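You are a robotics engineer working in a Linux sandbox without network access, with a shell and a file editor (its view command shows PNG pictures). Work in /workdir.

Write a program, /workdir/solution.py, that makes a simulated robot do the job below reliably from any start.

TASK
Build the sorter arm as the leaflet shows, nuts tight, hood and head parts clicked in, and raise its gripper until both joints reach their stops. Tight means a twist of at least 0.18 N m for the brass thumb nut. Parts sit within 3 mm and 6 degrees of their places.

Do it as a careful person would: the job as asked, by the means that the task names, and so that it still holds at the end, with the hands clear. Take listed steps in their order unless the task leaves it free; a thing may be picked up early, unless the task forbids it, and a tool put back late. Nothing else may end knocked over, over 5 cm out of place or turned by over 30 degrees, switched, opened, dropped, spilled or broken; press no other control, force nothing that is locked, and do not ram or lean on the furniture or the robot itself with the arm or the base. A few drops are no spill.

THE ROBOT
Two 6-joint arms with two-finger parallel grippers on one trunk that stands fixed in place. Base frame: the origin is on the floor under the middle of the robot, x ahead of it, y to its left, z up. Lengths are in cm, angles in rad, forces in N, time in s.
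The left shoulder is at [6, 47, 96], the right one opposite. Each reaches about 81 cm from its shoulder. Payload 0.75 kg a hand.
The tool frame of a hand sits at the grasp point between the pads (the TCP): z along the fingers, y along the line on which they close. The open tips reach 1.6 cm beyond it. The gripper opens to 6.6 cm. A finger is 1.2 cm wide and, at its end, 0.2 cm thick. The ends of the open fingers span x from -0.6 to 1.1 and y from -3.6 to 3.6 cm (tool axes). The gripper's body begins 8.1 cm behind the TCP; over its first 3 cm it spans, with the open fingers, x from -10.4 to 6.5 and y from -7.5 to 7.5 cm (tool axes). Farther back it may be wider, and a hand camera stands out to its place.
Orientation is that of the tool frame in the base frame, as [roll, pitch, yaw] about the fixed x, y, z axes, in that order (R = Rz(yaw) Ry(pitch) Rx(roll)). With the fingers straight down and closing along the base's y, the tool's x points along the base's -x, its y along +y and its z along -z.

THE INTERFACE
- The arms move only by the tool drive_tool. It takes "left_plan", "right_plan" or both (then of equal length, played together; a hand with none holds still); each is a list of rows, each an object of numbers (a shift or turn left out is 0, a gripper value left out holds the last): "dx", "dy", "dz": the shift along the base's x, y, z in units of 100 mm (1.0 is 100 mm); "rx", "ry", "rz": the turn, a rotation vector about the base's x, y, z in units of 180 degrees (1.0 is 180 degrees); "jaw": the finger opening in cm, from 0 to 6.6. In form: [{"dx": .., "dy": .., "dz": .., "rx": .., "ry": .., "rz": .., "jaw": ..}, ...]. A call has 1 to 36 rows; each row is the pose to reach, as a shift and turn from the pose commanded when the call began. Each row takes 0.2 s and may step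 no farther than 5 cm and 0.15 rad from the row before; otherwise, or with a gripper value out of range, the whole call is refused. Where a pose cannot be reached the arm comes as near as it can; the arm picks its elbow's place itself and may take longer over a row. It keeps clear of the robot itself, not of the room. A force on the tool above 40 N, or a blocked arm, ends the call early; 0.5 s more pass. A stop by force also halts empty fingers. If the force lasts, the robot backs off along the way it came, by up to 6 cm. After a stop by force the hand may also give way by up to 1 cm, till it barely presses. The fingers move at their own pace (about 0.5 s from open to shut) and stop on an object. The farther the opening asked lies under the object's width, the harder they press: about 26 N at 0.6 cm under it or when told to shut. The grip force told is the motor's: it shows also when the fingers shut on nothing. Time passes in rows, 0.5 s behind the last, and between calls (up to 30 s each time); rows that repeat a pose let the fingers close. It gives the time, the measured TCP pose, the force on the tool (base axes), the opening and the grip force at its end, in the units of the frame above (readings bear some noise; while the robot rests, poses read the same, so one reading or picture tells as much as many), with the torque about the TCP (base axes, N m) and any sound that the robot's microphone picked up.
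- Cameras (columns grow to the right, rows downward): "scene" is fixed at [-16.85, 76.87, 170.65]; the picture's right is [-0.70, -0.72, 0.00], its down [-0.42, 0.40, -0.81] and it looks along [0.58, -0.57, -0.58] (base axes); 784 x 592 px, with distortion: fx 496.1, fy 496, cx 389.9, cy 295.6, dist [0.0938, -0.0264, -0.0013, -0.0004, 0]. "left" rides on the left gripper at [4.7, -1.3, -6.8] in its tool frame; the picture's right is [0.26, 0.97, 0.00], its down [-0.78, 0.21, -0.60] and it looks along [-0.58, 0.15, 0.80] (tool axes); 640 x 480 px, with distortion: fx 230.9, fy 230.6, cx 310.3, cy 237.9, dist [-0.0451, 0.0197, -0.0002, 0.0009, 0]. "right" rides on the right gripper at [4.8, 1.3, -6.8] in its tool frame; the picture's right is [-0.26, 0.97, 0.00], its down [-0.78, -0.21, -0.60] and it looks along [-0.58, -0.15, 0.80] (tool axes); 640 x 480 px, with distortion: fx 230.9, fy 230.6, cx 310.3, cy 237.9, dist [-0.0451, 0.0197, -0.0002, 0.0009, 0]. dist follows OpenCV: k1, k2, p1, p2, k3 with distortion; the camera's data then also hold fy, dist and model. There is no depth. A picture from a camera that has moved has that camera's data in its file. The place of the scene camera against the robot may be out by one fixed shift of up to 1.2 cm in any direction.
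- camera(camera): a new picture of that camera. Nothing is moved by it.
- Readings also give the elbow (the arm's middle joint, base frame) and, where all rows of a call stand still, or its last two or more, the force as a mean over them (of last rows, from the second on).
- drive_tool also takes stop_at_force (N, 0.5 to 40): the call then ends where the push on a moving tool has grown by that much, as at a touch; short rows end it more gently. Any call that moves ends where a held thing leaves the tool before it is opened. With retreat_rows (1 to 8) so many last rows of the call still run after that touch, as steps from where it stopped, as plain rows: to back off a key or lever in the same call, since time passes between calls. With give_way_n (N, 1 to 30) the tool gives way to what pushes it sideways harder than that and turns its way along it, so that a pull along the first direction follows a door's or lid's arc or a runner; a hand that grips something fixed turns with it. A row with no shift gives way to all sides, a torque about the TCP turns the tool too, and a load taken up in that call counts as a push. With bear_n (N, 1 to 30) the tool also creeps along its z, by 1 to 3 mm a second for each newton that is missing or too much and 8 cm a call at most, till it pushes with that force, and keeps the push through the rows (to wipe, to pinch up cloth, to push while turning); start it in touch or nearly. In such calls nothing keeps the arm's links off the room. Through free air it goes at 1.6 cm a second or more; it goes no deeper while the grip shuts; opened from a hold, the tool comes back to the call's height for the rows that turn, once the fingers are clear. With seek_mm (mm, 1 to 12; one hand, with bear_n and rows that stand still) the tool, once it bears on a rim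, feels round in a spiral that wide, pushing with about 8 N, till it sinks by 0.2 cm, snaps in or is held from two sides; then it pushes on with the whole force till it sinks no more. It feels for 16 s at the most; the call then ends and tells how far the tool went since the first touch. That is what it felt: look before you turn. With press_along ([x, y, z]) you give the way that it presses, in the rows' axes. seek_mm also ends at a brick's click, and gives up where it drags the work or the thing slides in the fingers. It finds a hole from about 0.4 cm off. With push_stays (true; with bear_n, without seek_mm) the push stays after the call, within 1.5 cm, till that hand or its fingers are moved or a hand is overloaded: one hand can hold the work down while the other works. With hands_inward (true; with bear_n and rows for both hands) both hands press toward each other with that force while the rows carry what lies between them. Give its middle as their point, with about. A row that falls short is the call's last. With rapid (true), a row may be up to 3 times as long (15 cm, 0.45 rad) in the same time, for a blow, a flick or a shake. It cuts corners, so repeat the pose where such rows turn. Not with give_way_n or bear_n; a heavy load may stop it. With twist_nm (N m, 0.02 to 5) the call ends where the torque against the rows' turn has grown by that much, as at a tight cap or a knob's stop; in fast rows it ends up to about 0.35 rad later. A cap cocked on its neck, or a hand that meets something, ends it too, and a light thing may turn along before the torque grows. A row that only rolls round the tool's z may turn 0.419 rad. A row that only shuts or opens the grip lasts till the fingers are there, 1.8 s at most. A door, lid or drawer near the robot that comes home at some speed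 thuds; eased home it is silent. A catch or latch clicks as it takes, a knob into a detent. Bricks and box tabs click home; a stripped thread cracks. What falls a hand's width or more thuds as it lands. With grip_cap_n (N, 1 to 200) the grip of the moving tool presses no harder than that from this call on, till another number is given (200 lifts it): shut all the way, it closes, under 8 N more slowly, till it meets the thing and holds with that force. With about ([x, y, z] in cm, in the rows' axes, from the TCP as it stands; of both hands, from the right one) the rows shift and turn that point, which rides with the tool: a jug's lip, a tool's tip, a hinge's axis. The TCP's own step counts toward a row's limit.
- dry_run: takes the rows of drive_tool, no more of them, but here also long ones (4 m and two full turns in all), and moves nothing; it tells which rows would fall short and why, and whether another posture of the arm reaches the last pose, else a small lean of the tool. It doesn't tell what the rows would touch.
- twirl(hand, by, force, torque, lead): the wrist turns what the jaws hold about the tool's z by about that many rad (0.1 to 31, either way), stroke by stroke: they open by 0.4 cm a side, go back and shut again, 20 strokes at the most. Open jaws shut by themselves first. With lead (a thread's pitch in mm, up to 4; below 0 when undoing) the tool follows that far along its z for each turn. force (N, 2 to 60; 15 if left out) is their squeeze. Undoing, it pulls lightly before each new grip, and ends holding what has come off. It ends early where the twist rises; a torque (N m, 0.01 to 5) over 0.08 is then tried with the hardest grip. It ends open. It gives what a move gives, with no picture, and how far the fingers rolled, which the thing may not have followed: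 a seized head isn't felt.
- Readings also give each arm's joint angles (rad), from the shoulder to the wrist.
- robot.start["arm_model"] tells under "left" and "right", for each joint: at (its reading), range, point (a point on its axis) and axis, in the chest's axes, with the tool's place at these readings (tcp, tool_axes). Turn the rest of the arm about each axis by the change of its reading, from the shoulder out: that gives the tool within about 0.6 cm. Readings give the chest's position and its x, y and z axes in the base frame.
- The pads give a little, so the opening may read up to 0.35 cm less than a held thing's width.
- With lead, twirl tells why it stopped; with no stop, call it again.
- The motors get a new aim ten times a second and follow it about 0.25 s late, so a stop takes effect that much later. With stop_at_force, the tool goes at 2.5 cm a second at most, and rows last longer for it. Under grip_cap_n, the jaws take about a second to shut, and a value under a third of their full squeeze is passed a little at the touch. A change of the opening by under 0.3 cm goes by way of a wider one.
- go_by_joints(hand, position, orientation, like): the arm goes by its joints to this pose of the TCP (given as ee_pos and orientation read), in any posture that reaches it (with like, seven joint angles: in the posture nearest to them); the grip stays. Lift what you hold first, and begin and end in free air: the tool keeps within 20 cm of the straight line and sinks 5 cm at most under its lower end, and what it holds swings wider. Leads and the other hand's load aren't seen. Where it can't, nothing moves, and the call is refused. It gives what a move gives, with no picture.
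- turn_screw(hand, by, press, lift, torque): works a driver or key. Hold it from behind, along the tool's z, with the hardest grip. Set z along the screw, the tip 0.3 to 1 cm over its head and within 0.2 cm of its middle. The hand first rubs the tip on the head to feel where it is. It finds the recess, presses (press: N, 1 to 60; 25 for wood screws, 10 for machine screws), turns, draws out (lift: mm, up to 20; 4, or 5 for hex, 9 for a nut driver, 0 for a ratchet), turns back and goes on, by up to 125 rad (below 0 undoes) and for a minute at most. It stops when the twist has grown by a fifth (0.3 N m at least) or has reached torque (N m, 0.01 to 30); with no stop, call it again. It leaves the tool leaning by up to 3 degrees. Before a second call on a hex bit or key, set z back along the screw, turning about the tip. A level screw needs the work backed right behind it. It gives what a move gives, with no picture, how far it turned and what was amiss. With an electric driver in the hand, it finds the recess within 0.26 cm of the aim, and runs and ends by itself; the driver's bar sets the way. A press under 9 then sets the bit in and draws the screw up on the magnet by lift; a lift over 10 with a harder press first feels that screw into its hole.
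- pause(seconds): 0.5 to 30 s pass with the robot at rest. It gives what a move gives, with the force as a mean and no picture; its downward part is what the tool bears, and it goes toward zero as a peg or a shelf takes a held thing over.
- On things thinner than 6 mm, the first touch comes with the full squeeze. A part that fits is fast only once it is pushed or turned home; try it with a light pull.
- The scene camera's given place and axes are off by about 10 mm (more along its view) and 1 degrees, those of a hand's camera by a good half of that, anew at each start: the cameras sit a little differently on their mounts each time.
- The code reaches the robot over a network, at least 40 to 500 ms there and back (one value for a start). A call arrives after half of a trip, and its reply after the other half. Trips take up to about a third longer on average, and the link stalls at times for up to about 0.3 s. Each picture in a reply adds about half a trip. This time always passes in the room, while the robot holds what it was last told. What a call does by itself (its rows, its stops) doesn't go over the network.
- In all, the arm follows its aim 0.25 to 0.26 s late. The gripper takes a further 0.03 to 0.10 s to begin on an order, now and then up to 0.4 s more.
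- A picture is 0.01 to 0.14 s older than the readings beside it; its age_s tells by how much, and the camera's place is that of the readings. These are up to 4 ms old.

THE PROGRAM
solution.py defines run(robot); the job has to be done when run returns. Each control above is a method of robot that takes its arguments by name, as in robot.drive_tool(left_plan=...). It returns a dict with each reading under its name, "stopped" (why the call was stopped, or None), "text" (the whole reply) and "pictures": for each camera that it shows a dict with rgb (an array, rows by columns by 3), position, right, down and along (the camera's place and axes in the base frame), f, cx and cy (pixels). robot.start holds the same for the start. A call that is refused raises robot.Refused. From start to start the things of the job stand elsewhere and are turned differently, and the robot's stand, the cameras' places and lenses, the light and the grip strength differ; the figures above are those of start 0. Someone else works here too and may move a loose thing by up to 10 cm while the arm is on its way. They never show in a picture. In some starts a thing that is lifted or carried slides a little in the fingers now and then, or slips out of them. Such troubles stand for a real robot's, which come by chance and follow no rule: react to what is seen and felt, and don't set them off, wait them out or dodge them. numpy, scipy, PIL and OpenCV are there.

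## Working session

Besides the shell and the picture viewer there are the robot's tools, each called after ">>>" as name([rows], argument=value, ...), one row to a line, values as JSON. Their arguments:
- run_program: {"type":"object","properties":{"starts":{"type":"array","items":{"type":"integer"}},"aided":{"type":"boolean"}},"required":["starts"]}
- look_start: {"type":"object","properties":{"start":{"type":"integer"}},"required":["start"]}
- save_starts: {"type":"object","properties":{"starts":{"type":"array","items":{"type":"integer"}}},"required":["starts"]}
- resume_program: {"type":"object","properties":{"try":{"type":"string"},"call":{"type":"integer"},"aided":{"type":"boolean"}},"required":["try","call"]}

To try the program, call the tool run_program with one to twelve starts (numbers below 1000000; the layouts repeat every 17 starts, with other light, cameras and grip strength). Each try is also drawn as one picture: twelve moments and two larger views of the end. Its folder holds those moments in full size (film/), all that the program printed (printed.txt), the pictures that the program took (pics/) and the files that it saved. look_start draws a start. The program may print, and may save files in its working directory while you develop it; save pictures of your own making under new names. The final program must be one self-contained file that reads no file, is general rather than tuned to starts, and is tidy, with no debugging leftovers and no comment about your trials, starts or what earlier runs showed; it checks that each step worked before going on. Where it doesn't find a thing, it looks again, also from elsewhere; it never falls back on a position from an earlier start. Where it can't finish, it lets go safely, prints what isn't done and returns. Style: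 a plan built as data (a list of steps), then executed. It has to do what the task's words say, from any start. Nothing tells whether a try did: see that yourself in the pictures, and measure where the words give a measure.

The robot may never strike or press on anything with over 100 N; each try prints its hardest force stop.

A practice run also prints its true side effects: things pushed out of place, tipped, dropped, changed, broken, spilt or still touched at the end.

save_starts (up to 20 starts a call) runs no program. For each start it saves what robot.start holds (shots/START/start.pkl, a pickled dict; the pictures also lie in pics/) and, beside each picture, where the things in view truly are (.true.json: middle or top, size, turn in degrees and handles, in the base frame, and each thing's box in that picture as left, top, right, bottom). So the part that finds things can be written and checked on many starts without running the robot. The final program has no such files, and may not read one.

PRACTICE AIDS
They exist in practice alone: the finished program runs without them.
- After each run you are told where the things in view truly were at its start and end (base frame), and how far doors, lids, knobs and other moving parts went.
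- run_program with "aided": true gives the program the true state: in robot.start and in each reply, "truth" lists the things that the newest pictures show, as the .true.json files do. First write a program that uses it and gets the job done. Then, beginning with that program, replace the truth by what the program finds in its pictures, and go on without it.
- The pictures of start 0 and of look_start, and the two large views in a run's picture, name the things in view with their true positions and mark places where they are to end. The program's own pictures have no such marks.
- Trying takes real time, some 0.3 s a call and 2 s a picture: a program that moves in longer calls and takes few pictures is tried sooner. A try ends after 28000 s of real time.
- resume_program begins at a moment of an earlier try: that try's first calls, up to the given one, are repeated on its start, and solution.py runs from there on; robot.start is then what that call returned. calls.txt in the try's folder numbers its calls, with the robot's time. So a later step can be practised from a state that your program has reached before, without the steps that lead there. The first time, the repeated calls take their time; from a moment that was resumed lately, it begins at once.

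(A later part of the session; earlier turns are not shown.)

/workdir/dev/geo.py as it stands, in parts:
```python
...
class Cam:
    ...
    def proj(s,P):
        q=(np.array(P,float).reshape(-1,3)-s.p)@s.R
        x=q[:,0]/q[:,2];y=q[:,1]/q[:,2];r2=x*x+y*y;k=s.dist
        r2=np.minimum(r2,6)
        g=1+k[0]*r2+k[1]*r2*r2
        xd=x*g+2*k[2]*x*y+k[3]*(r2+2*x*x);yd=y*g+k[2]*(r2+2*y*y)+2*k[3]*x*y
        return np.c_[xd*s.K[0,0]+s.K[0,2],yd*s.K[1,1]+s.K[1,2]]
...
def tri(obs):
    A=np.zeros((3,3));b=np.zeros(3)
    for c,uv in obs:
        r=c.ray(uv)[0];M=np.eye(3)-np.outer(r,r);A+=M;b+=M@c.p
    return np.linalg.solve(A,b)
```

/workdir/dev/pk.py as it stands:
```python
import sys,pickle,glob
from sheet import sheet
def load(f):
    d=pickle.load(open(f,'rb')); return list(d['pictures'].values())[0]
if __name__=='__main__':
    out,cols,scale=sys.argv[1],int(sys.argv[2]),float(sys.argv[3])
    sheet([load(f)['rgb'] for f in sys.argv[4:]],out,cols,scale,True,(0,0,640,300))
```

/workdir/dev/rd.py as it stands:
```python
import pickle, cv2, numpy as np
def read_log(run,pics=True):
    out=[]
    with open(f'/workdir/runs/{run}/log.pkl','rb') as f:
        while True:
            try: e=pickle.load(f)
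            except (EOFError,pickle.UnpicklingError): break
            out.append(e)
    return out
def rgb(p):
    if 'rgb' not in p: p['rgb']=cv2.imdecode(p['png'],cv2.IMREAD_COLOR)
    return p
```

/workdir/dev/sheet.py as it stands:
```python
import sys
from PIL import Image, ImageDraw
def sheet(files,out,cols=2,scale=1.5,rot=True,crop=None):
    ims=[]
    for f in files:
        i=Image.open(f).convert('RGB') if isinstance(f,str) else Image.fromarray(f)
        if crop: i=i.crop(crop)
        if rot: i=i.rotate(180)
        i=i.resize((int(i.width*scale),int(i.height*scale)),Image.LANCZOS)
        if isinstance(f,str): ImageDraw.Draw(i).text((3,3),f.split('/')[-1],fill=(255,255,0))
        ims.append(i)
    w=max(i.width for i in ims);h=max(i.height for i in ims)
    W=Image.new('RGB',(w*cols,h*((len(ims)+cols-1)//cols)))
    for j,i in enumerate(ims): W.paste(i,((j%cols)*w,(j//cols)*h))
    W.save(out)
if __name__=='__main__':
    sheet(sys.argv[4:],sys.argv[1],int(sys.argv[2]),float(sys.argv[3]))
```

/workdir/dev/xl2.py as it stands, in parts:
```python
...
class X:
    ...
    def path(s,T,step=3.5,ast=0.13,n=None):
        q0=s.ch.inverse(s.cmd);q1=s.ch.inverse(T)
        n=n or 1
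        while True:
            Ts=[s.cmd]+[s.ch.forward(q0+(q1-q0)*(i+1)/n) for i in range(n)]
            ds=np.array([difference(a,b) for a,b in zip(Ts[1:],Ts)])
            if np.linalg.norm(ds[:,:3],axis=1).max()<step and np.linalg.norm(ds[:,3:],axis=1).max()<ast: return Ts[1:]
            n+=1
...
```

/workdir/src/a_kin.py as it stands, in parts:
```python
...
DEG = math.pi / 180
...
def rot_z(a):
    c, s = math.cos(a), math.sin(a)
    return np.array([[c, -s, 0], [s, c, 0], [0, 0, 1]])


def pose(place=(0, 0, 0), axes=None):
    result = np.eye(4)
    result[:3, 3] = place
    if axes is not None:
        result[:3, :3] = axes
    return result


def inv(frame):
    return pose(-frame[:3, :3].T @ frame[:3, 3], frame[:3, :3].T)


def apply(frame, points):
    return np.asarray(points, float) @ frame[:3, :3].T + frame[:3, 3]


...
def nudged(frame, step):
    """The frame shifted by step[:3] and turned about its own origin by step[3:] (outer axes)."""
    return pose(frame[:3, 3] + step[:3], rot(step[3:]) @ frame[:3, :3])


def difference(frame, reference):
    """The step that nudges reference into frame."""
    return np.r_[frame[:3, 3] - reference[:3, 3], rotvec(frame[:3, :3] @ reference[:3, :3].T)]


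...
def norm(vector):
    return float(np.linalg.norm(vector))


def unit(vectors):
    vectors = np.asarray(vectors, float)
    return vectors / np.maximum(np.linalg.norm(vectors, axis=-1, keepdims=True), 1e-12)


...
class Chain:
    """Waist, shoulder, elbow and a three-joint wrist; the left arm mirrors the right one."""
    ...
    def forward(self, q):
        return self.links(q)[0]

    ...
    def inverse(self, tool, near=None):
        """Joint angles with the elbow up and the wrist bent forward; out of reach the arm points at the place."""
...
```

```bash
cd /workdir/dev; ls -la --time-style=full-iso ../runs/007_start16/*.* ../runs/007_start4/*.* | cut -c24-; cat > an1.py <<'E'
import sys; sys.path.insert(0,'../src')
from a_kin import *
from rd import *
np.set_printoptions(precision=1,suppress=True,linewidth=200)
for run in ('007_start16','007_start4'):
    lg=read_log(run)
    for nm in('drive_tool','camera'): print(nm,np.mean([e['dt'] for e in lg if e['name']==nm]),np.sum([e['dt'] for e in lg if e['name']==nm]))
    print([ (len(e['kw'].get('left_plan',e['kw'].get('right_plan'))),round(e['dt'],1)) for e in lg if e['name']=='drive_tool'][50:62])
    rec=pickle.load(open(f'../runs/{run}/rec.pkl','rb'))
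    for side,k in(('left',1),('right',2)):
        ch=Chain([6,47 if side=='left' else -47,96],-1 if side=='left' else 1)
        E=[];F=[]
        for r in rec:
            T=pose(r[3][side+'_ee_pos'],Rotation.from_euler('xyz',r[3][side+'_orientation']).as_matrix())
            qj=np.delete(r[3][side+'_joint angles'],2)
            E.append(difference(ch.forward(qj),T)); F.append(ch.inverse(T)-qj)
        print(run,side,'fk err mm/mrad',np.mean(E,0)*[10,10,10,1e3,1e3,1e3],np.std(E,0)*[10,10,10,1e3,1e3,1e3],np.std(F,0)*1e3)
    if run=='007_start16':
      for r in rec[:57:2]+rec[57:75]:
        o=[]
        for side,k in(('left',1),('right',2)):
            ch=Chain([6,47 if side=='left' else -47,96],-1 if side=='left' else 1)
            T=pose(r[3][side+'_ee_pos'],Rotation.from_euler('xyz',r[3][side+'_orientation']).as_matrix())
            o+=[((r[k]-rec[0][k])*1e3).round().astype(int),((ch.inverse(T)-r[k])*1e3)]
        print(r[0],*o)
E
python3 an1.py
```

```text
t    2935 1970-01-01 00:00:00.000000000 +0000 ../runs/007_start16/calls.txt
t 1270298 1970-01-01 00:00:00.000000000 +0000 ../runs/007_start16/film.png
t 7857102 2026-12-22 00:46:16.932793339 +0000 ../runs/007_start16/log.pkl
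t     698 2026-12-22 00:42:59.932785030 +0000 ../runs/007_start16/printed.txt
t  203136 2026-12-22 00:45:00.575015227 +0000 ../runs/007_start16/rec.pkl
t    8534 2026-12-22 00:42:57.895786490 +0000 ../runs/007_start16/solution.py
t    2936 1970-01-01 00:00:00.000000000 +0000 ../runs/007_start4/calls.txt
t 1272689 1970-01-01 00:00:00.000000000 +0000 ../runs/007_start4/film.png
t 7913206 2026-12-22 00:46:14.408793233 +0000 ../runs/007_start4/log.pkl
t     699 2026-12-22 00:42:57.572784931 +0000 ../runs/007_start4/printed.txt
t  203082 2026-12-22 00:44:57.545624340 +0000 ../runs/007_start4/rec.pkl
t    8534 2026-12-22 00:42:55.306086128 +0000 ../runs/007_start4/solution.py
drive_tool 1.3960448749794447 168.92142987251282
camera 1.6447207033634186 26.315531253814697
[(1, 0.9), (1, 1.0), (1, 1.1), (11, 2.5), (11, 3.1), (11, 2.6), (4, 2.3), (2, 1.1), (2, 1.0), (4, 1.3), (4, 2.1), (1, 0.8)]
007_start16 left fk err mm/mrad [ 0.3 -0.1 -0.3  0.1  1.  -0.8] [0.2 0.2 0.3 0.9 1.2 1.1] [0.7 0.9 0.8 1.  1.  0.9]
007_start16 right fk err mm/mrad [ 0.1  0.2 -0.6 -0.1  0.9  0.8] [0.2 0.3 0.4 1.  1.2 1.1] [0.6 1.7 3.1 0.9 2.2 1. ]
 [0 0 0 0 0 0] [-2.5 -3.3  5.8  2.7  6.2 -3.1] [0 0 0 0 0 0] [-3.6  2.4 25.1 -0.4 -6.5 -9.4]
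stair [ 8  8 -8  8  8  8] [-1.8  1.2 11.6 -6.1  4.4 -3.2] [ 8  8 -8  8  8  8] [ -5.6  -3.7  30.2  -2.5 -11.6  -4.1]
stair [ 16  16 -16  16  16  16] [-1.5 -0.3 15.7 -3.4 -2.2 -2.6] [ 16  16 -16  16  16  16] [-3.7  2.6 24.4 -2.4 -8.2 -0.2]
stair [ 24  24 -24  24  24  24] [ 1.6  4.8 11.4  1.5  1.7 -0.9] [ 24  24 -24  24  24  24] [ -3.   -4.1  32.4  -0.8 -16.3  -1.5]
stair [ 32  32 -32  32  32  32] [-0.6  1.6 16.9 -7.2 -5.5  4.1] [ 32  32 -32  32  32  32] [-3.4 12.   5.3 -3.7  1.2 -4.4]
stair [ 40  40 -40  40  40  40] [-3.5  1.5 15.1 -5.4 -5.6 -2.8] [ 40  40 -40  40  40  40] [-1.7  9.3 13.4 -5.2 -1.6 -0.2]
stair [ 48  48 -48  48  48  48] [-1.9  2.6 12.4 -3.4  1.  -3. ] [ 48  48 -48  48  48  48] [ -1.9  -0.1  28.6  -4.1 -13.9  -0.3]
stair [ 56  56 -56  56  56  56] [-0.3  0.7 16.7 -1.4 -4.1  3.6] [ 56  56 -56  56  56  56] [ -5.1  -2.9  33.1  -3.4 -17.7  -3.3]
stair [ 48  48 -48  48  48  48] [ 6.6  9.7  6.6  2.2  6.2 11.3] [ 48  48 -48  48  48  48] [ 0.7 11.9  9.9  4.4 -1.   0.9]
stair [ 40  40 -40  40  40  40] [ 5.2 16.9 -0.1  6.5  5.7  3.3] [ 40  40 -40  40  40  40] [  4.4  36.7 -40.3   6.   30.    3.9]
stair [ 32  32 -32  32  32  32] [ 7.1 26.1 -0.3 -0.6  5.2  9.1] [ 32  32 -32  32  32  32] [ 4.5 30.2 16.8  3.  -6.3  1. ]
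stair [ 24  24 -24  24  24  24] [ 1.6 25.  -1.7  4.7  5.2  3.7] [ 24  24 -24  24  24  24] [ 4.4 33.8 15.4  4.2 -4.3  1.3]
stair [ 16  16 -16  16  16  16] [ 3.9 28.7 -3.9  3.6  5.5  3.8] [ 16  16 -16  16  16  16] [ 2.6 41.9  2.9  3.2  6.2  2.5]
stair [ 8  8 -8  8  8  8] [ 1.4 27.5 -2.2  1.2  5.8  2.7] [ 8  8 -8  8  8  8] [ 2.7 43.1 -4.6  2.8  8.8 -1.1]
stair [0 0 0 0 0 0] [ 3.1 27.3  0.2  1.8  2.8  0.6] [0 0 0 0 0 0] [ 2.8 37.7  2.7  3.6  2.2  0.6]
stair [-8 -8  8 -8 -8 -8] [ 4.7 22.9  3.1 -0.2 -0.3  2.9] [-8 -8  8 -8 -8 -8] [ 0.6 42.7 -6.7  6.5 12.1  1.5]
stair [-16 -16  16 -16 -16 -16] [ 5.3 27.2 -3.  -1.   6.9  4.5] [-16 -16  16 -16 -16 -16] [ 0.4 45.6 -8.4  8.   8.3 -1.1]
stair [-24 -24  24 -24 -24 -24] [ 3.9 25.7 -5.  -1.2  7.2  1.1] [-24 -24  24 -24 -24 -24] [ 1.5 33.5 15.8  3.5 -3.  -1.1]
stair [-32 -32  32 -32 -32 -32] [ 1.5 20.9  2.6 -0.1  1.   1.3] [-32 -32  32 -32 -32 -32] [ 0.7 36.7  5.   4.   1.7 -0.3]
stair [-40 -40  40 -40 -40 -40] [ 3.4 26.9 -0.4 -0.3  5.   5.4] [-40 -40  40 -40 -40 -40] [ 0.2 37.   6.7  4.5  3.  -0. ]
stair [-32 -32  32 -32 -32 -32] [-3.3 18.4  8.5 -2.7 -4.1 -2. ] [-32 -32  32 -32 -32 -32] [-1.6 29.7 11.7 -4.1 -3.3 -2.9]
stair [-24 -24  24 -24 -24 -24] [-0.2 10.1 15.7 -7.5 -6.1 -0.6] [-24 -24  24 -24 -24 -24] [-0.5 18.8 19.6 -5.4 -3.  -0.8]
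stair [-16 -16  16 -16 -16 -16] [-1.   1.9 15.5 -5.4 -7.   0.6] [-16 -16  16 -16 -16 -16] [-1.8 12.2  5.7 -4.5  1.5  0.3]
stair [-8 -8  8 -8 -8 -8] [-2.8  7.   9.1 -2.5 -0.2 -6.6] [-8 -8  8 -8 -8 -8] [-5.1  3.4 18.4 -3.8 -9.6 -4.1]
stair [0 0 0 0 0 0] [ 0.3  2.8 14.1 -9.4 -4.9  6.2] [0 0 0 0 0 0] [-3.2 14.5 -2.8 -5.7  6.  -1. ]
stair [ 8  8 -8  8  8  8] [ 0.1  3.8 12.7 -7.  -3.2  0. ] [ 8  8 -8  8  8  8] [-4.6 10.2  8.6 -2.7 -1.1 -3.9]
stair [ 16  16 -16  16  16  16] [-2.8  3.4  8.9 -4.7  0.2 -1.2] [ 16  16 -16  16  16  16] [-3.2 13.1  1.4 -0.4  6.5 -1.2]
wait [ 16  16 -16  16  16  16] [-2.2  4.6  6.9 -4.7  0.9 -0.7] [ 16  16 -16  16  16  16] [-2.5 15.7 -2.3 -0.4  7.7 -0.5]
rand [20 12  3 19  0 27] [-3.1  8.   4.4 -6.3  0.6 -0.5] [20 12  3 19  0 27] [-3.5 18.   9.4 -2.5  0.2 -9.9]
rand [ 44  -5 -54  -3  17 -54] [-1.  24.8 13.   0.8 -2.8  8.4] [ 44  -5 -54  -3  17 -54] [ 5.2 35.5  5.5 -1.5  1.4  4.7]
rand [  4   9 -21  13  20  26] [ 6.5 10.3  2.  -7.9 -3.2 -0.9] [  4   9 -21  13  20  26] [ -3.4  22.5  31.6  -0.6 -16.2  -5.4]
rand [57 -4 -5 43 19 -6] [-0.9 22.7  2.4 -7.3 -2.4  5.1] [57 -4 -5 43 19 -6] [-2.2 33.5  3.1 -6.2  3.5  2.1]
rand [  2  23 -46  10  11  32] [ 0.1  2.8 17.2  4.1 -1.2 -7.4] [  2  23 -46  10  11  32] [ 0.3 19.3 -9.   2.4 13.2 -4. ]
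rand [ 20   9 -17  24  31   3] [-6.7 14.4  0.5 -0.3 -4.7  0.9] [ 20   9 -17  24  31   3] [-1.2 31.7 14.7 -5.1 -6.5  2.9]
rand [ 29  24 -13  13  31  36] [-3.9  3.7  2.9  2.2 -2.5 -6.1] [ 29  24 -13  13  31  36] [-3.3 15.2 12.2  1.9  0.2 -7.6]
rand [ 55  27 -52  16  36 -23] [-2.6  4.9 11.3  0.9 -2.8 -1.2] [ 55  27 -52  16  36 -23] [ 1.8 10.  23.  -1.  -3.4  4.8]
rand [ 29  37 -52  -4   3 -19] [ 4.3  4.3  8.9 -0.3  9.4 -1.5] [ 29  37 -52  -4   3 -19] [ 0.7  6.2 17.9 -0.2 -0.3 -0.8]
rand [  1  26 -24  64  56  35] [ 3.8 14.7 -0.4 -5.5 -2.8 -1.4] [  1  26 -24  64  56  35] [ 3.1 18.8 12.5 -8.1 -8.5 -4.2]
rand [ 18  37  14  -3  71 -24] [-2.1  4.3 -4.4  0.6  2.3  6.8] [ 18  37  14  -3  71 -24] [-3.5 11.6 21.   2.6 -9.9 -2.9]
rand [25 16  4 18 10 12] [-3.9 23.8  7.3  2.4  4.4 -6.7] [25 16  4 18 10 12] [-4.1 32.5 -5.2 -1.7 13.  -2. ]
rand [-22  35   1  55  -7  67] [ 0.2  7.2  6.6 -1.3  6.4 -3.7] [-22  35   1  55  -7  67] [-5.2 14.7 18.9 -0.9 -4.6 -2.9]
rand [ 32  12 -23  18  26  18] [-4.  22.4 17.9  2.9 -5.9  0. ] [ 32  12 -23  18  26  18] [-1.4 33.8  7.4  2.1  4.9  2.3]
rand [-24 -26  -1  46  11 -16] [-2.3 21.1  2.  -0.5  4.3 -5.4] [-24 -26  -1  46  11 -16] [-3.2 35.9  4.5 -3.5  1.6  4.8]
rand [  3   9 -10  -7  20  10] [-2.6 -1.9 10.7  2.8 -2.5 -0.5] [  3   9 -10  -7  20  10] [ 2.5  1.  23.8  3.  -6.8 -0.1]
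rand [14 22  5 -7 59 38] [ 0.8 -1.7  2.3 -0.4 -4.2 -1.5] [14 22  5 -7 59 38] [-1.9 12.5  3.8 -0.7  2.9 -1. ]
rand [28 24 -8 17  2 15] [-2.2 -0.2 12.6 -4.  12.1  3.4] [28 24 -8 17  2 15] [-0.9 14.7 -2.9 -1.1 19.2  6.7]
rand [  2  19 -22   6   6  19] [ 3.7  4.7 17.8  1.7  2.3 -1. ] [  2  19 -22   6   6  19] [  1.3  25.1 -24.6   3.1  20.1   0.1]
drive_tool 1.416972063789683 171.45361971855164
camera 1.476396381855011 23.622342109680176
[(1, 1.2), (1, 0.8), (1, 0.9), (11, 1.9), (11, 2.8), (11, 2.4), (4, 2.2), (2, 1.0), (2, 1.1), (4, 1.5), (4, 2.2), (1, 0.8)]
007_start4 left fk err mm/mrad [ 0.4 -0.1 -0.3  0.   1.  -0.7] [0.2 0.2 0.3 0.8 1.2 1. ] [0.7 0.8 0.9 0.9 1.  1.1]
007_start4 right fk err mm/mrad [ 0.1  0.2 -0.6 -0.2  0.9  0.9] [0.3 0.3 0.4 1.  0.9 1. ] [0.7 1.6 2.8 0.8 1.9 0.8]
```

```bash
cd /workdir/dev; cat > plot.py <<'E'
import numpy as np, cv2
COL=[(200,0,0),(0,140,0),(0,0,220),(200,0,200),(0,160,200),(100,100,100),(0,0,0)]
def panel(series,title='',w=620,h=260,x=None,dots=True,lines=True):
    im=np.full((h,w,3),255,np.uint8)
    ys=np.concatenate([np.asarray(s,float).ravel() for s in series]); lo,hi=np.nanmin(ys),np.nanmax(ys); hi+=1e-9
    xs=[np.arange(len(s)) if x is None else np.asarray(x[i] if isinstance(x,list) else x,float) for i,s in enumerate(series)]
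    x0=min(a.min() for a in xs); x1=max(a.max() for a in xs)+1e-9
    f=lambda a,b:(int(45+(a-x0)/(x1-x0)*(w-55)),int(h-20-(b-lo)/(hi-lo)*(h-40)))
    st=10**np.floor(np.log10((hi-lo)/2)); st*=2 if (hi-lo)/st>10 else 1
    for v in np.arange(np.ceil(lo/st)*st,hi,st):
        cv2.line(im,f(x0,v),f(x1,v),(150,150,150) if abs(v)<1e-9 else (225,225,225)); cv2.putText(im,f'{v:.3g}',(2,f(x0,v)[1]+4),0,0.38,(0,0,0))
    cv2.putText(im,f'{x0:.3g}',(45,h-4),0,0.38,(0,0,0));cv2.putText(im,f'{x1:.3g}',(w-45,h-4),0,0.38,(0,0,0))
    for k,(a,s) in enumerate(zip(xs,series)):
        p=[f(u,v) for u,v in zip(a,s) if np.isfinite(v)]
        if lines: cv2.polylines(im,[np.array(p)],False,COL[k%7],1,cv2.LINE_AA)
        if dots:
            for q in p: cv2.circle(im,q,2,COL[k%7],-1)
    cv2.putText(im,title,(50,13),0,0.45,(0,0,0))
    return im
def grid(ims,out,cols=3):
    h=max(i.shape[0] for i in ims);w=max(i.shape[1] for i in ims)
    W=np.zeros((h*((len(ims)+cols-1)//cols),w*cols,3),np.uint8)
    for j,i in enumerate(ims): W[j//cols*h:j//cols*h+i.shape[0],j%cols*w:j%cols*w+i.shape[1]]=i
    cv2.imwrite(out,W[:,:,::-1])
E
cat > an2.py <<'E'
import sys; sys.path.insert(0,'../src')
from a_kin import *
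from rd import *
from plot import *
ims=[]
for side,k in(('left',1),('right',2)):
    ch=Chain([6,47 if side=='left' else -47,96],-1 if side=='left' else 1)
    S=[]
    for run in ('007_start16','007_start4'):
        rec=pickle.load(open(f'../runs/{run}/rec.pkl','rb'))[:56]
        T=[pose(r[3][side+'_ee_pos'],Rotation.from_euler('xyz',r[3][side+'_orientation']).as_matrix()) for r in rec]
        S.append(np.array([ch.inverse(t)-rec[0][k] for t in T])*1e3)
    C=np.array([r[k]-rec[0][k] for r in rec])*1e3
    for j in range(6): ims.append(panel([C[:,j],S[0][:,j],S[1][:,j]],f'{side} q{j}'))
grid(ims,'../v/a.png')
E
python3 an2.py
```

```text
(no output)
```

View /workdir/v/a.png

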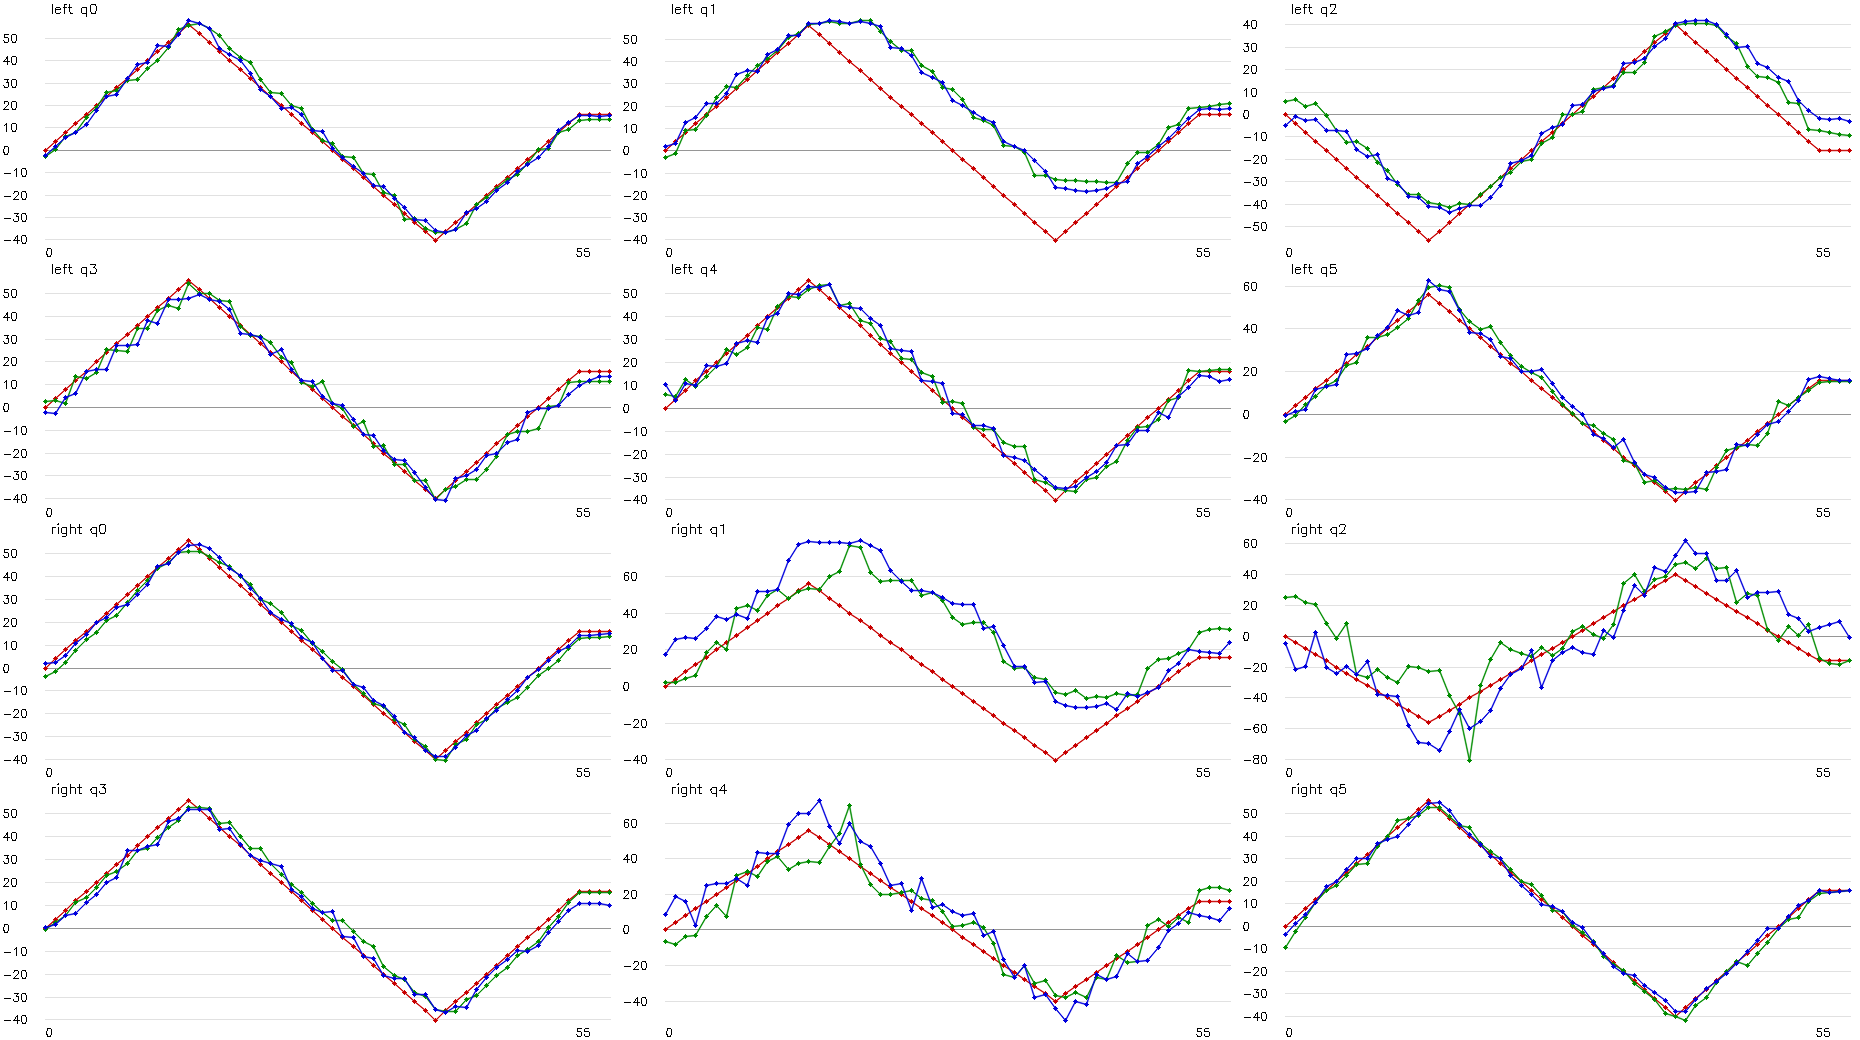

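```bash
cd /workdir/dev; python3 -c "
from rd import *
from sheet import sheet
lg=read_log('007_start16')
P=[(e['tag'],rgb(list(e['r']['pictures'].values())[0])['rgb']) for e in lg if e['name']=='camera']
sheet([P[i][1] for i in (0,4,8,1,5,9)],'../v/a.png',3,1,False)
sheet([p for t,p in P[10:]],'../v/b.png',3,1,True)
"
```

```text
(no output)
```

View /workdir/v/a.png

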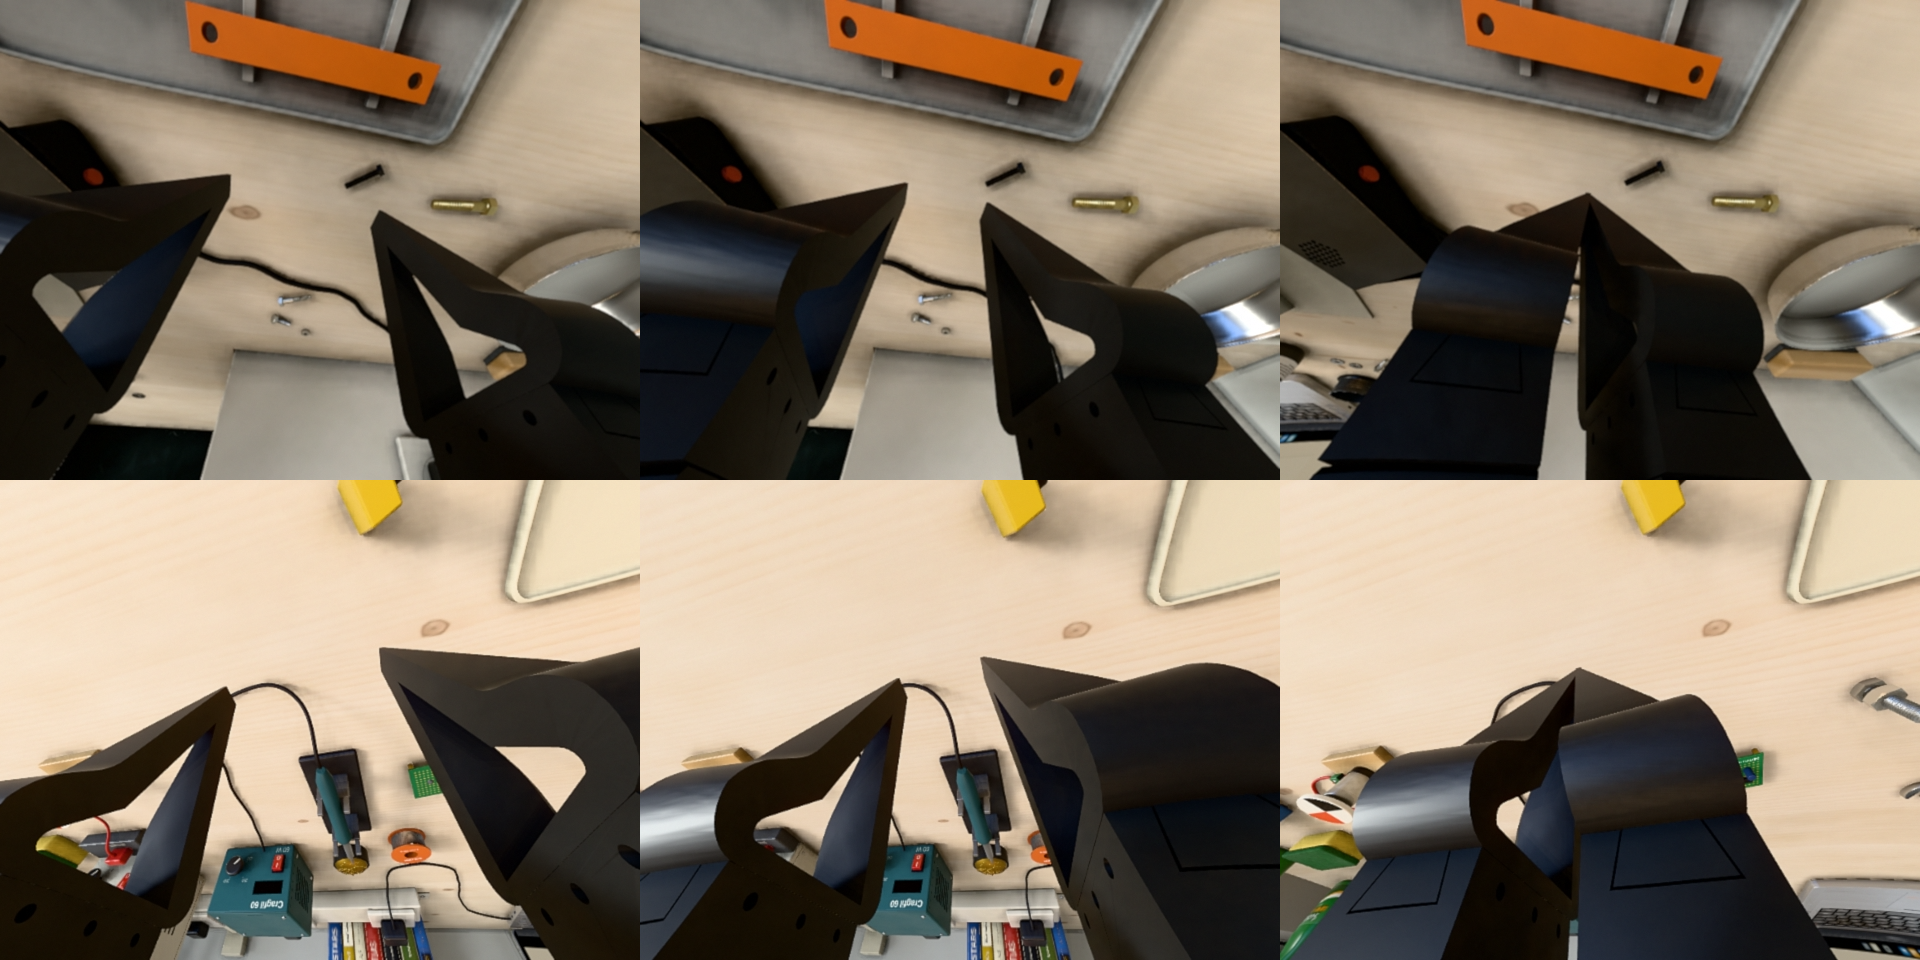

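View /workdir/v/b.png

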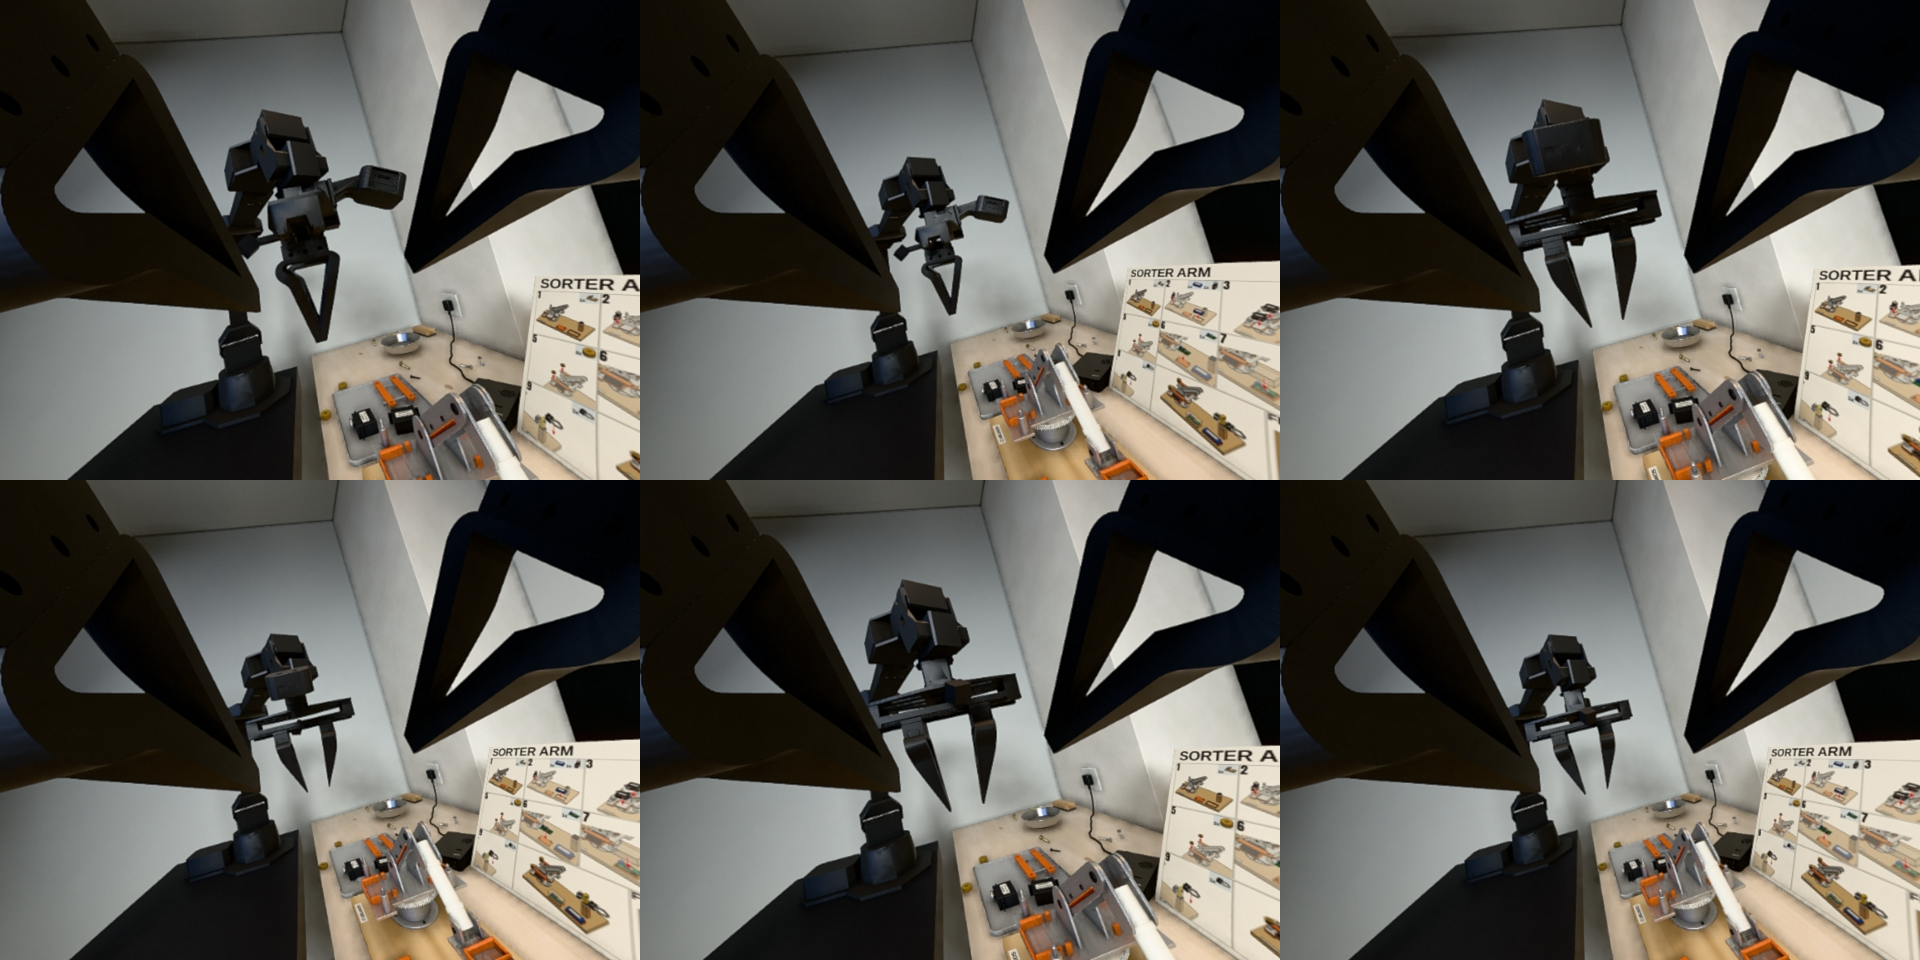

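```bash
cd /workdir/dev; cat > an3.py <<'E'
import sys; sys.path.insert(0,'../src')
from a_kin import *
from rd import *
from geo import Cam
from sheet import sheet
lg=read_log('007_start16')
out=[]
for i,e in enumerate(lg):
    if e['name']=='camera' and e['tag']=='cross':
        c=Cam(rgb(e['r']['pictures']['right'])); r=lg[i-1]['r']
        T=pose(r['left_ee_pos'],Rotation.from_euler('xyz',r['left_orientation']).as_matrix())
        k=len(out); ax=0 if k<2 else 1
        u,v=np.meshgrid(np.arange(-13,13,.04),np.arange(-24,4,.04))
        P=np.zeros(u.shape+(3,));P[...,ax]=u;P[...,2]=v
        uv=c.proj(apply(T,P.reshape(-1,3))).reshape(u.shape+(2,)).astype('f4')
        im=cv2.remap(c.rgb,uv[...,0],uv[...,1],cv2.INTER_CUBIC); im=((im/255.)**0.55*255).astype('u1')
        for a in range(-12,13,2):
            for b in range(-24,4,2): cv2.circle(im,(int((a+13)/.04),int((b+24)/.04)),2 if a and b else 3,(255,0,0) if a and b else (0,255,0),-1)
        print(apply(inv(T),c.p).round(1))
        out.append(im)
sheet([out[0],out[2],out[4]],'../v/a.png',3,1,False)
E
python3 an3.py
```

```text
[  0.8 -23.3  -4.3]
[  0.6 -33.9  -4.3]
[-23.5  -1.2  -3.7]
[-33.7  -1.4  -4.1]
[23.3  1.1 -3.9]
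[33.7  0.8 -4.3]
```

View /workdir/v/a.png

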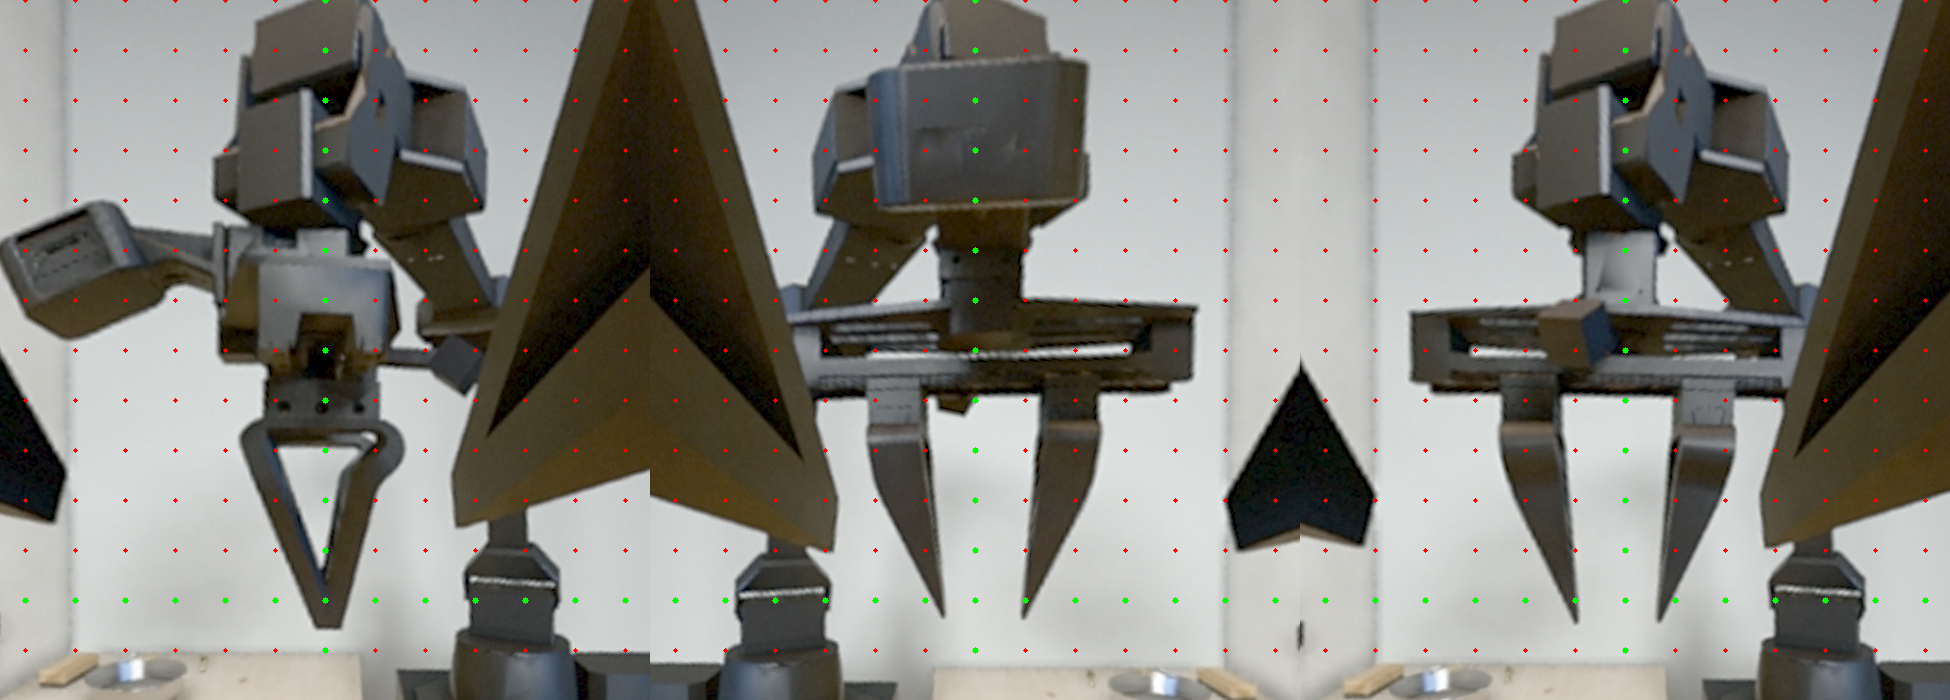

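```bash
cd /workdir/dev; cat > ba0.py <<'E'
import sys; sys.path.insert(0,'../src')
from a_kin import *
from geo import *
from pk import load
from scipy.optimize import least_squares
C=[Cam(load(f'../runs/005_start16/b{i:02d}.pkl')) for i in range(21)]
O={
'studNL':{0:(272,330),1:(1334,402),2:(497,850),3:(1602,808),4:(706,1108),5:(1437,1110),6:(407,155),7:(1346,203),8:(412,579)},
'postNLtop':{4:(694,1138),5:(1435,1140),6:(408,180),8:(408,606)},
'studNR':{0:(433,362),2:(656,711),6:(660,207),7:(1630,261),17:(1048,1134)},
'studFL':{0:(348,163),1:(1400,166),2:(390,638),3:(1334,753),4:(384,1053),10:(568,1212),9:(1440,813)},
'studFR':{0:(473,186),1:(1567,199),2:(526,574),3:(1401,581),9:(1473,601),10:(461,1053),12:(35,272)},
'wingNL':{3:(1626,856),4:(728,1207),5:(1446,1243),6:(376,254),7:(1328,279),8:(369,678)},
'wingNLin':{3:(1553,843),4:(637,1182),5:(1398,1169)},
'wingNR':{0:(441,402),2:(676,761),6:(664,308),7:(1620,340),8:(651,732),5:(1628,1100),17:(1162,1238),18:(331,1585)},
'wingNRin':{0:(451,343),17:(1187,1128),18:(346,1553)},
'wingFL':{3:(1301,781),4:(334,1128),10:(531,1282),2:(394,688),9:(1408,822)},
'wingFLin':{3:(1364,797),4:(412,1140),9:(1462,832)},
'wingFR':{10:(430,1086),12:(159,236),9:(1440,605),3:(1377,603)},
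'plateFL':{3:(1378,765),4:(425,1112),9:(1467,795)},
'boardNL':{0:(248,383),6:(289,352),7:(1276,327),8:(250,797),10:(757,1197)},
'boardNLb':{8:(251,826),6:(294,368)},
'boardFL':{2:(347,711),3:(1297,884),4:(304,1276),5:(1263,1100)},
'boardNR':{17:(1718,1156),18:(932,1570),19:(1698,1617),11:(1640,1335)},
'boardNRb':{18:(915,1587),19:(1693,1637)},
'boardFR':{12:(548,180),11:(1527,1086),16:(651,1268),15:(1677,888),0:(694,240)},
'padFL':{0:(476,354),17:(1290,1161),18:(427,1585),19:(1146,1615),14:(264,765),8:(650,780),7:(1619,292)},
'padFR':{0:(555,367),17:(1431,1121),18:(573,1547),19:(1328,1576),14:(335,832),7:(1744,312)},
'padNR':{0:(553,440),17:(1452,1219),18:(619,1635),19:(1315,1690),7:(1763,414)},
'padNL':{0:(466,423),17:(1287,1270),18:(432,1692),19:(1055,1763),14:(178,843),7:(1616,380)},
'pinNL':{17:(1303,1237),18:(447,1643),19:(1097,1693),14:(196,823),6:(693,376),8:(697,830),7:(1637,363)},
'pinFR':{17:(1420,1138),18:(564,1549),19:(1297,1582),14:(306,833),6:(784,341),8:(784,806),7:(1735,323)},
'batFL':{0:(586,378),17:(1480,1107),18:(620,1528),19:(1386,1557),16:(315,1156),11:(1467,1291)},
'batFR':{0:(690,399),17:(1619,1068),18:(765,1488),19:(1563,1516),16:(314,1322),11:(1568,1257)},
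'batNR':{17:(1667,1146),18:(857,1550),19:(1619,1598),11:(1595,1324)},
'batNL':{17:(1510,1199),18:(680,1612),19:(1392,1658)},
'turNL':{3:(1513,826),4:(588,1213),5:(1397,1185),2:(470,816)},
'turFL':{3:(1423,872),4:(471,1244),5:(1313,1139),2:(397,769)},
'turNLL':{3:(1514,889),4:(589,1272),5:(1344,1212),2:(435,850)},
'turFR':{3:(1429,811),4:(485,1192),5:(1360,1122),2:(433,745)},
'crNLo':{5:(1513,1172),6:(445,243),7:(1398,280),8:(440,668),3:(1614,777)},
'crNRo':{5:(1597,1107),6:(594,269),7:(1550,311),8:(584,691),3:(1599,667)},
'crNLi':{5:(1445,1094),6:(466,170),7:(1421,178),3:(1524,764)},
'p1FL':{12:(420,280),13:(1390,241),14:(464,653),16:(503,1093)},
'p1FR':{12:(478,268),13:(1443,232),14:(504,673),16:(518,1141)},
'p1NR':{12:(501,383),13:(1458,316),14:(449,745),16:(432,1164)},
'p1NL':{12:(440,402),13:(1393,330),14:(410,716),16:(425,1113)},
'p2FL':{12:(492,264),13:(1454,228),14:(512,680),16:(519,1157)},
'p2FR':{12:(543,253),13:(1497,219),14:(559,702),16:(536,1210)},
'p2NR':{12:(567,348),13:(1528,290),14:(518,782),16:(448,1235)},
'p2NL':{12:(517,365),13:(1474,303),14:(470,748),16:(441,1178)},
'p3FL':{12:(546,239),13:(1505,211),14:(576,701),16:(547,1222)},
'p3FR':{12:(615,222),13:(1572,197),14:(665,738),16:(583,1336)},
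'p3NR':{12:(667,327),13:(1625,274),14:(631,866)},
'p3NL':{12:(582,352),13:(1542,295),14:(530,802),16:(446,1251)},
'headNL':{12:(363,445),13:(1324,376),14:(362,707),16:(411,1068)},
}
O['batFL'].pop(16);O['batFR'].pop(16);O['batNL'][16]=(315,1156);O['batNR'][16]=(314,1322);O['batFL'][16]=(384,1138);O['batFR'][16]=(402,1293)
f=lambda x,y:(639.5-(x%960+.5)/1.5,299.5-(y%450+.5)/1.5)
B=pose([36.5,6.1,75],rot_z(-90*DEG))
names=list(O)
P0=np.array([tri([(C[i],f(*uv)) for i,uv in O[n].items()]) for n in names])
T0=[pose(c.p,c.R) for c in C]
def res(x):
    P=x[:3*len(names)].reshape(-1,3);S=x[3*len(names):].reshape(-1,6);r=[]
    for c,T,s in zip(C,T0,S):
        U=nudged(T,s);c.p=U[:3,3];c.R=U[:3,:3]
    for n,p in zip(names,P):
        for i,uv in O[n].items(): r.append(C[i].proj(p)[0]-f(*uv))
    return np.r_[np.ravel(r),(S/[.8,.8,.8,.06,.06,.06]).ravel()]
s=least_squares(res,np.r_[P0.ravel(),np.zeros(21*6)],loss='soft_l1',max_nfev=25)
P=s.x[:3*len(names)].reshape(-1,3); r=res(s.x); print(np.median(abs(r)))
D=dict(zip(names,P))
ex=unit(D['boardNR']+D['boardFR']-D['boardNL']-D['boardFL']);ey=D['boardFR']+D['boardFL']-D['boardNR']-D['boardNL'];ey=unit(ey-ex*(ex@ey))
F=pose(np.mean([D['board'+k] for k in('NL','NR','FL','FR')],0),np.c_[ex,ey,np.cross(ex,ey)])
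print(difference(F,B)); sc=36.5/norm(D['boardNR']-D['boardNL']);print(sc)
k=0
for n,p in zip(names,P):
    m=2*len(O[n]);print(n,(apply(inv(F),p)*sc+[0,0,1.6]).round(2),abs(r[k:k+m]).max().round(1));k+=m
cams=[]
for c in C:
    T=inv(F)@pose(c.p,c.R);T[:3,3]=T[:3,3]*sc+[0,0,1.6];cams.append(T)
pickle.dump(cams,open('cams005.pkl','wb'))
E
python3 ba0.py
```

```text
0.5452341892661435
[-0.560773   -0.26107164  1.97347945  0.04372831  0.0849631   0.01914826]
1.0257898960161507
studNL [-14.66  -4.92   9.93] 4.0
postNLtop [-14.69  -4.93   8.61] 4.5
studNR [-4.36 -4.58  9.45] 2.2
studFL [-15.04   6.45  10.31] 4.0
studFR [-4.73  6.94 10.24] 5.7
wingNL [-15.28  -6.79   6.13] 3.0
wingNLin [-15.45  -3.65   6.35] 4.5
wingNR [-3.32 -6.51  5.69] 7.8
wingNRin [-3.87 -2.97  3.95] 13.9
wingFL [-15.89   8.37   6.11] 18.8
wingFLin [-15.71   5.35   6.59] 1.4
wingFR [-3.66  9.41  6.49] 1.3
plateFL [-14.16   5.35   6.51] 1.4
boardNL [-18.22  -8.68   1.68] 4.7
boardNLb [-18.1   -8.73   0.55] 0.4
boardFL [-19.09   8.68   1.52] 3.1
boardNR [18.27 -9.33  1.52] 3.7
boardNRb [19.3  -8.99 -0.63] 3.6
boardFR [19.04  9.33  1.68] 1.7
padFL [-1.06 -3.32  1.16] 5.0
padFR [ 5.8  -3.14  0.92] 3.9
padNR [ 5.86 -7.36 -0.06] 8.4
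padNL [-1.39 -7.53  0.68] 7.2
pinNL [-0.53 -6.56  1.59] 5.3
pinFR [ 5.23 -4.03  1.74] 6.8
batFL [ 8.21 -3.8   1.99] 4.7
batFR [16.03 -4.1   2.26] 7.2
batNR [15.87 -8.26  2.1 ] 3.2
batNL [ 8.24 -8.02  2.08] 8.2
turNL [-14.68  -2.2    3.13] 2.0
turFL [-17.33   2.23   3.4 ] 1.7
turNLL [-17.09  -2.31   3.2 ] 2.4
turFR [-14.86   2.4    3.11] 2.2
crNLo [-12.46  -6.48   7.24] 5.0
crNRo [-6.66 -6.37  7.44] 7.0
crNLi [-12.52  -2.23   7.57] 4.9
p1FL [ 9.87  2.31 10.65] 1.7
p1FR [11.99  2.19 10.63] 1.3
p1NR [11.85 -1.39 10.44] 1.0
p1NL [ 9.8  -1.3  10.46] 2.7
p2FL [12.52  2.05 10.74] 1.7
p2FR [14.47  2.04 10.68] 3.0
p2NR [14.36 -1.2  10.38] 1.0
p2NL [12.49 -1.1  10.44] 0.8
p3FL [14.97  2.44 10.6 ] 1.3
p3FR [18.14  2.37 10.63] 1.3
p3NR [17.77 -1.79 10.74] 4.1
p3NL [14.85 -1.4  10.15] 1.8
headNL [ 7.34 -1.62  9.76] 4.2
```

```bash
cd /workdir/dev; sed -i "s/^s=least_squares.*/s=least_squares(res,np.r_[P0.ravel(),np.zeros(21*6)],method='lm',max_nfev=6000); s=least_squares(res,s.x,loss='soft_l1',x_scale='jac',max_nfev=15)/" ba0.py; time python3 ba0.py | column -c 200
```

```text
bash: column: command not found
Exception ignored on flushing sys.stdout:
BrokenPipeError: [Errno 32] Broken pipe

real	0m33.158s
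user	0m32.111s
sys	0m0.154s
```

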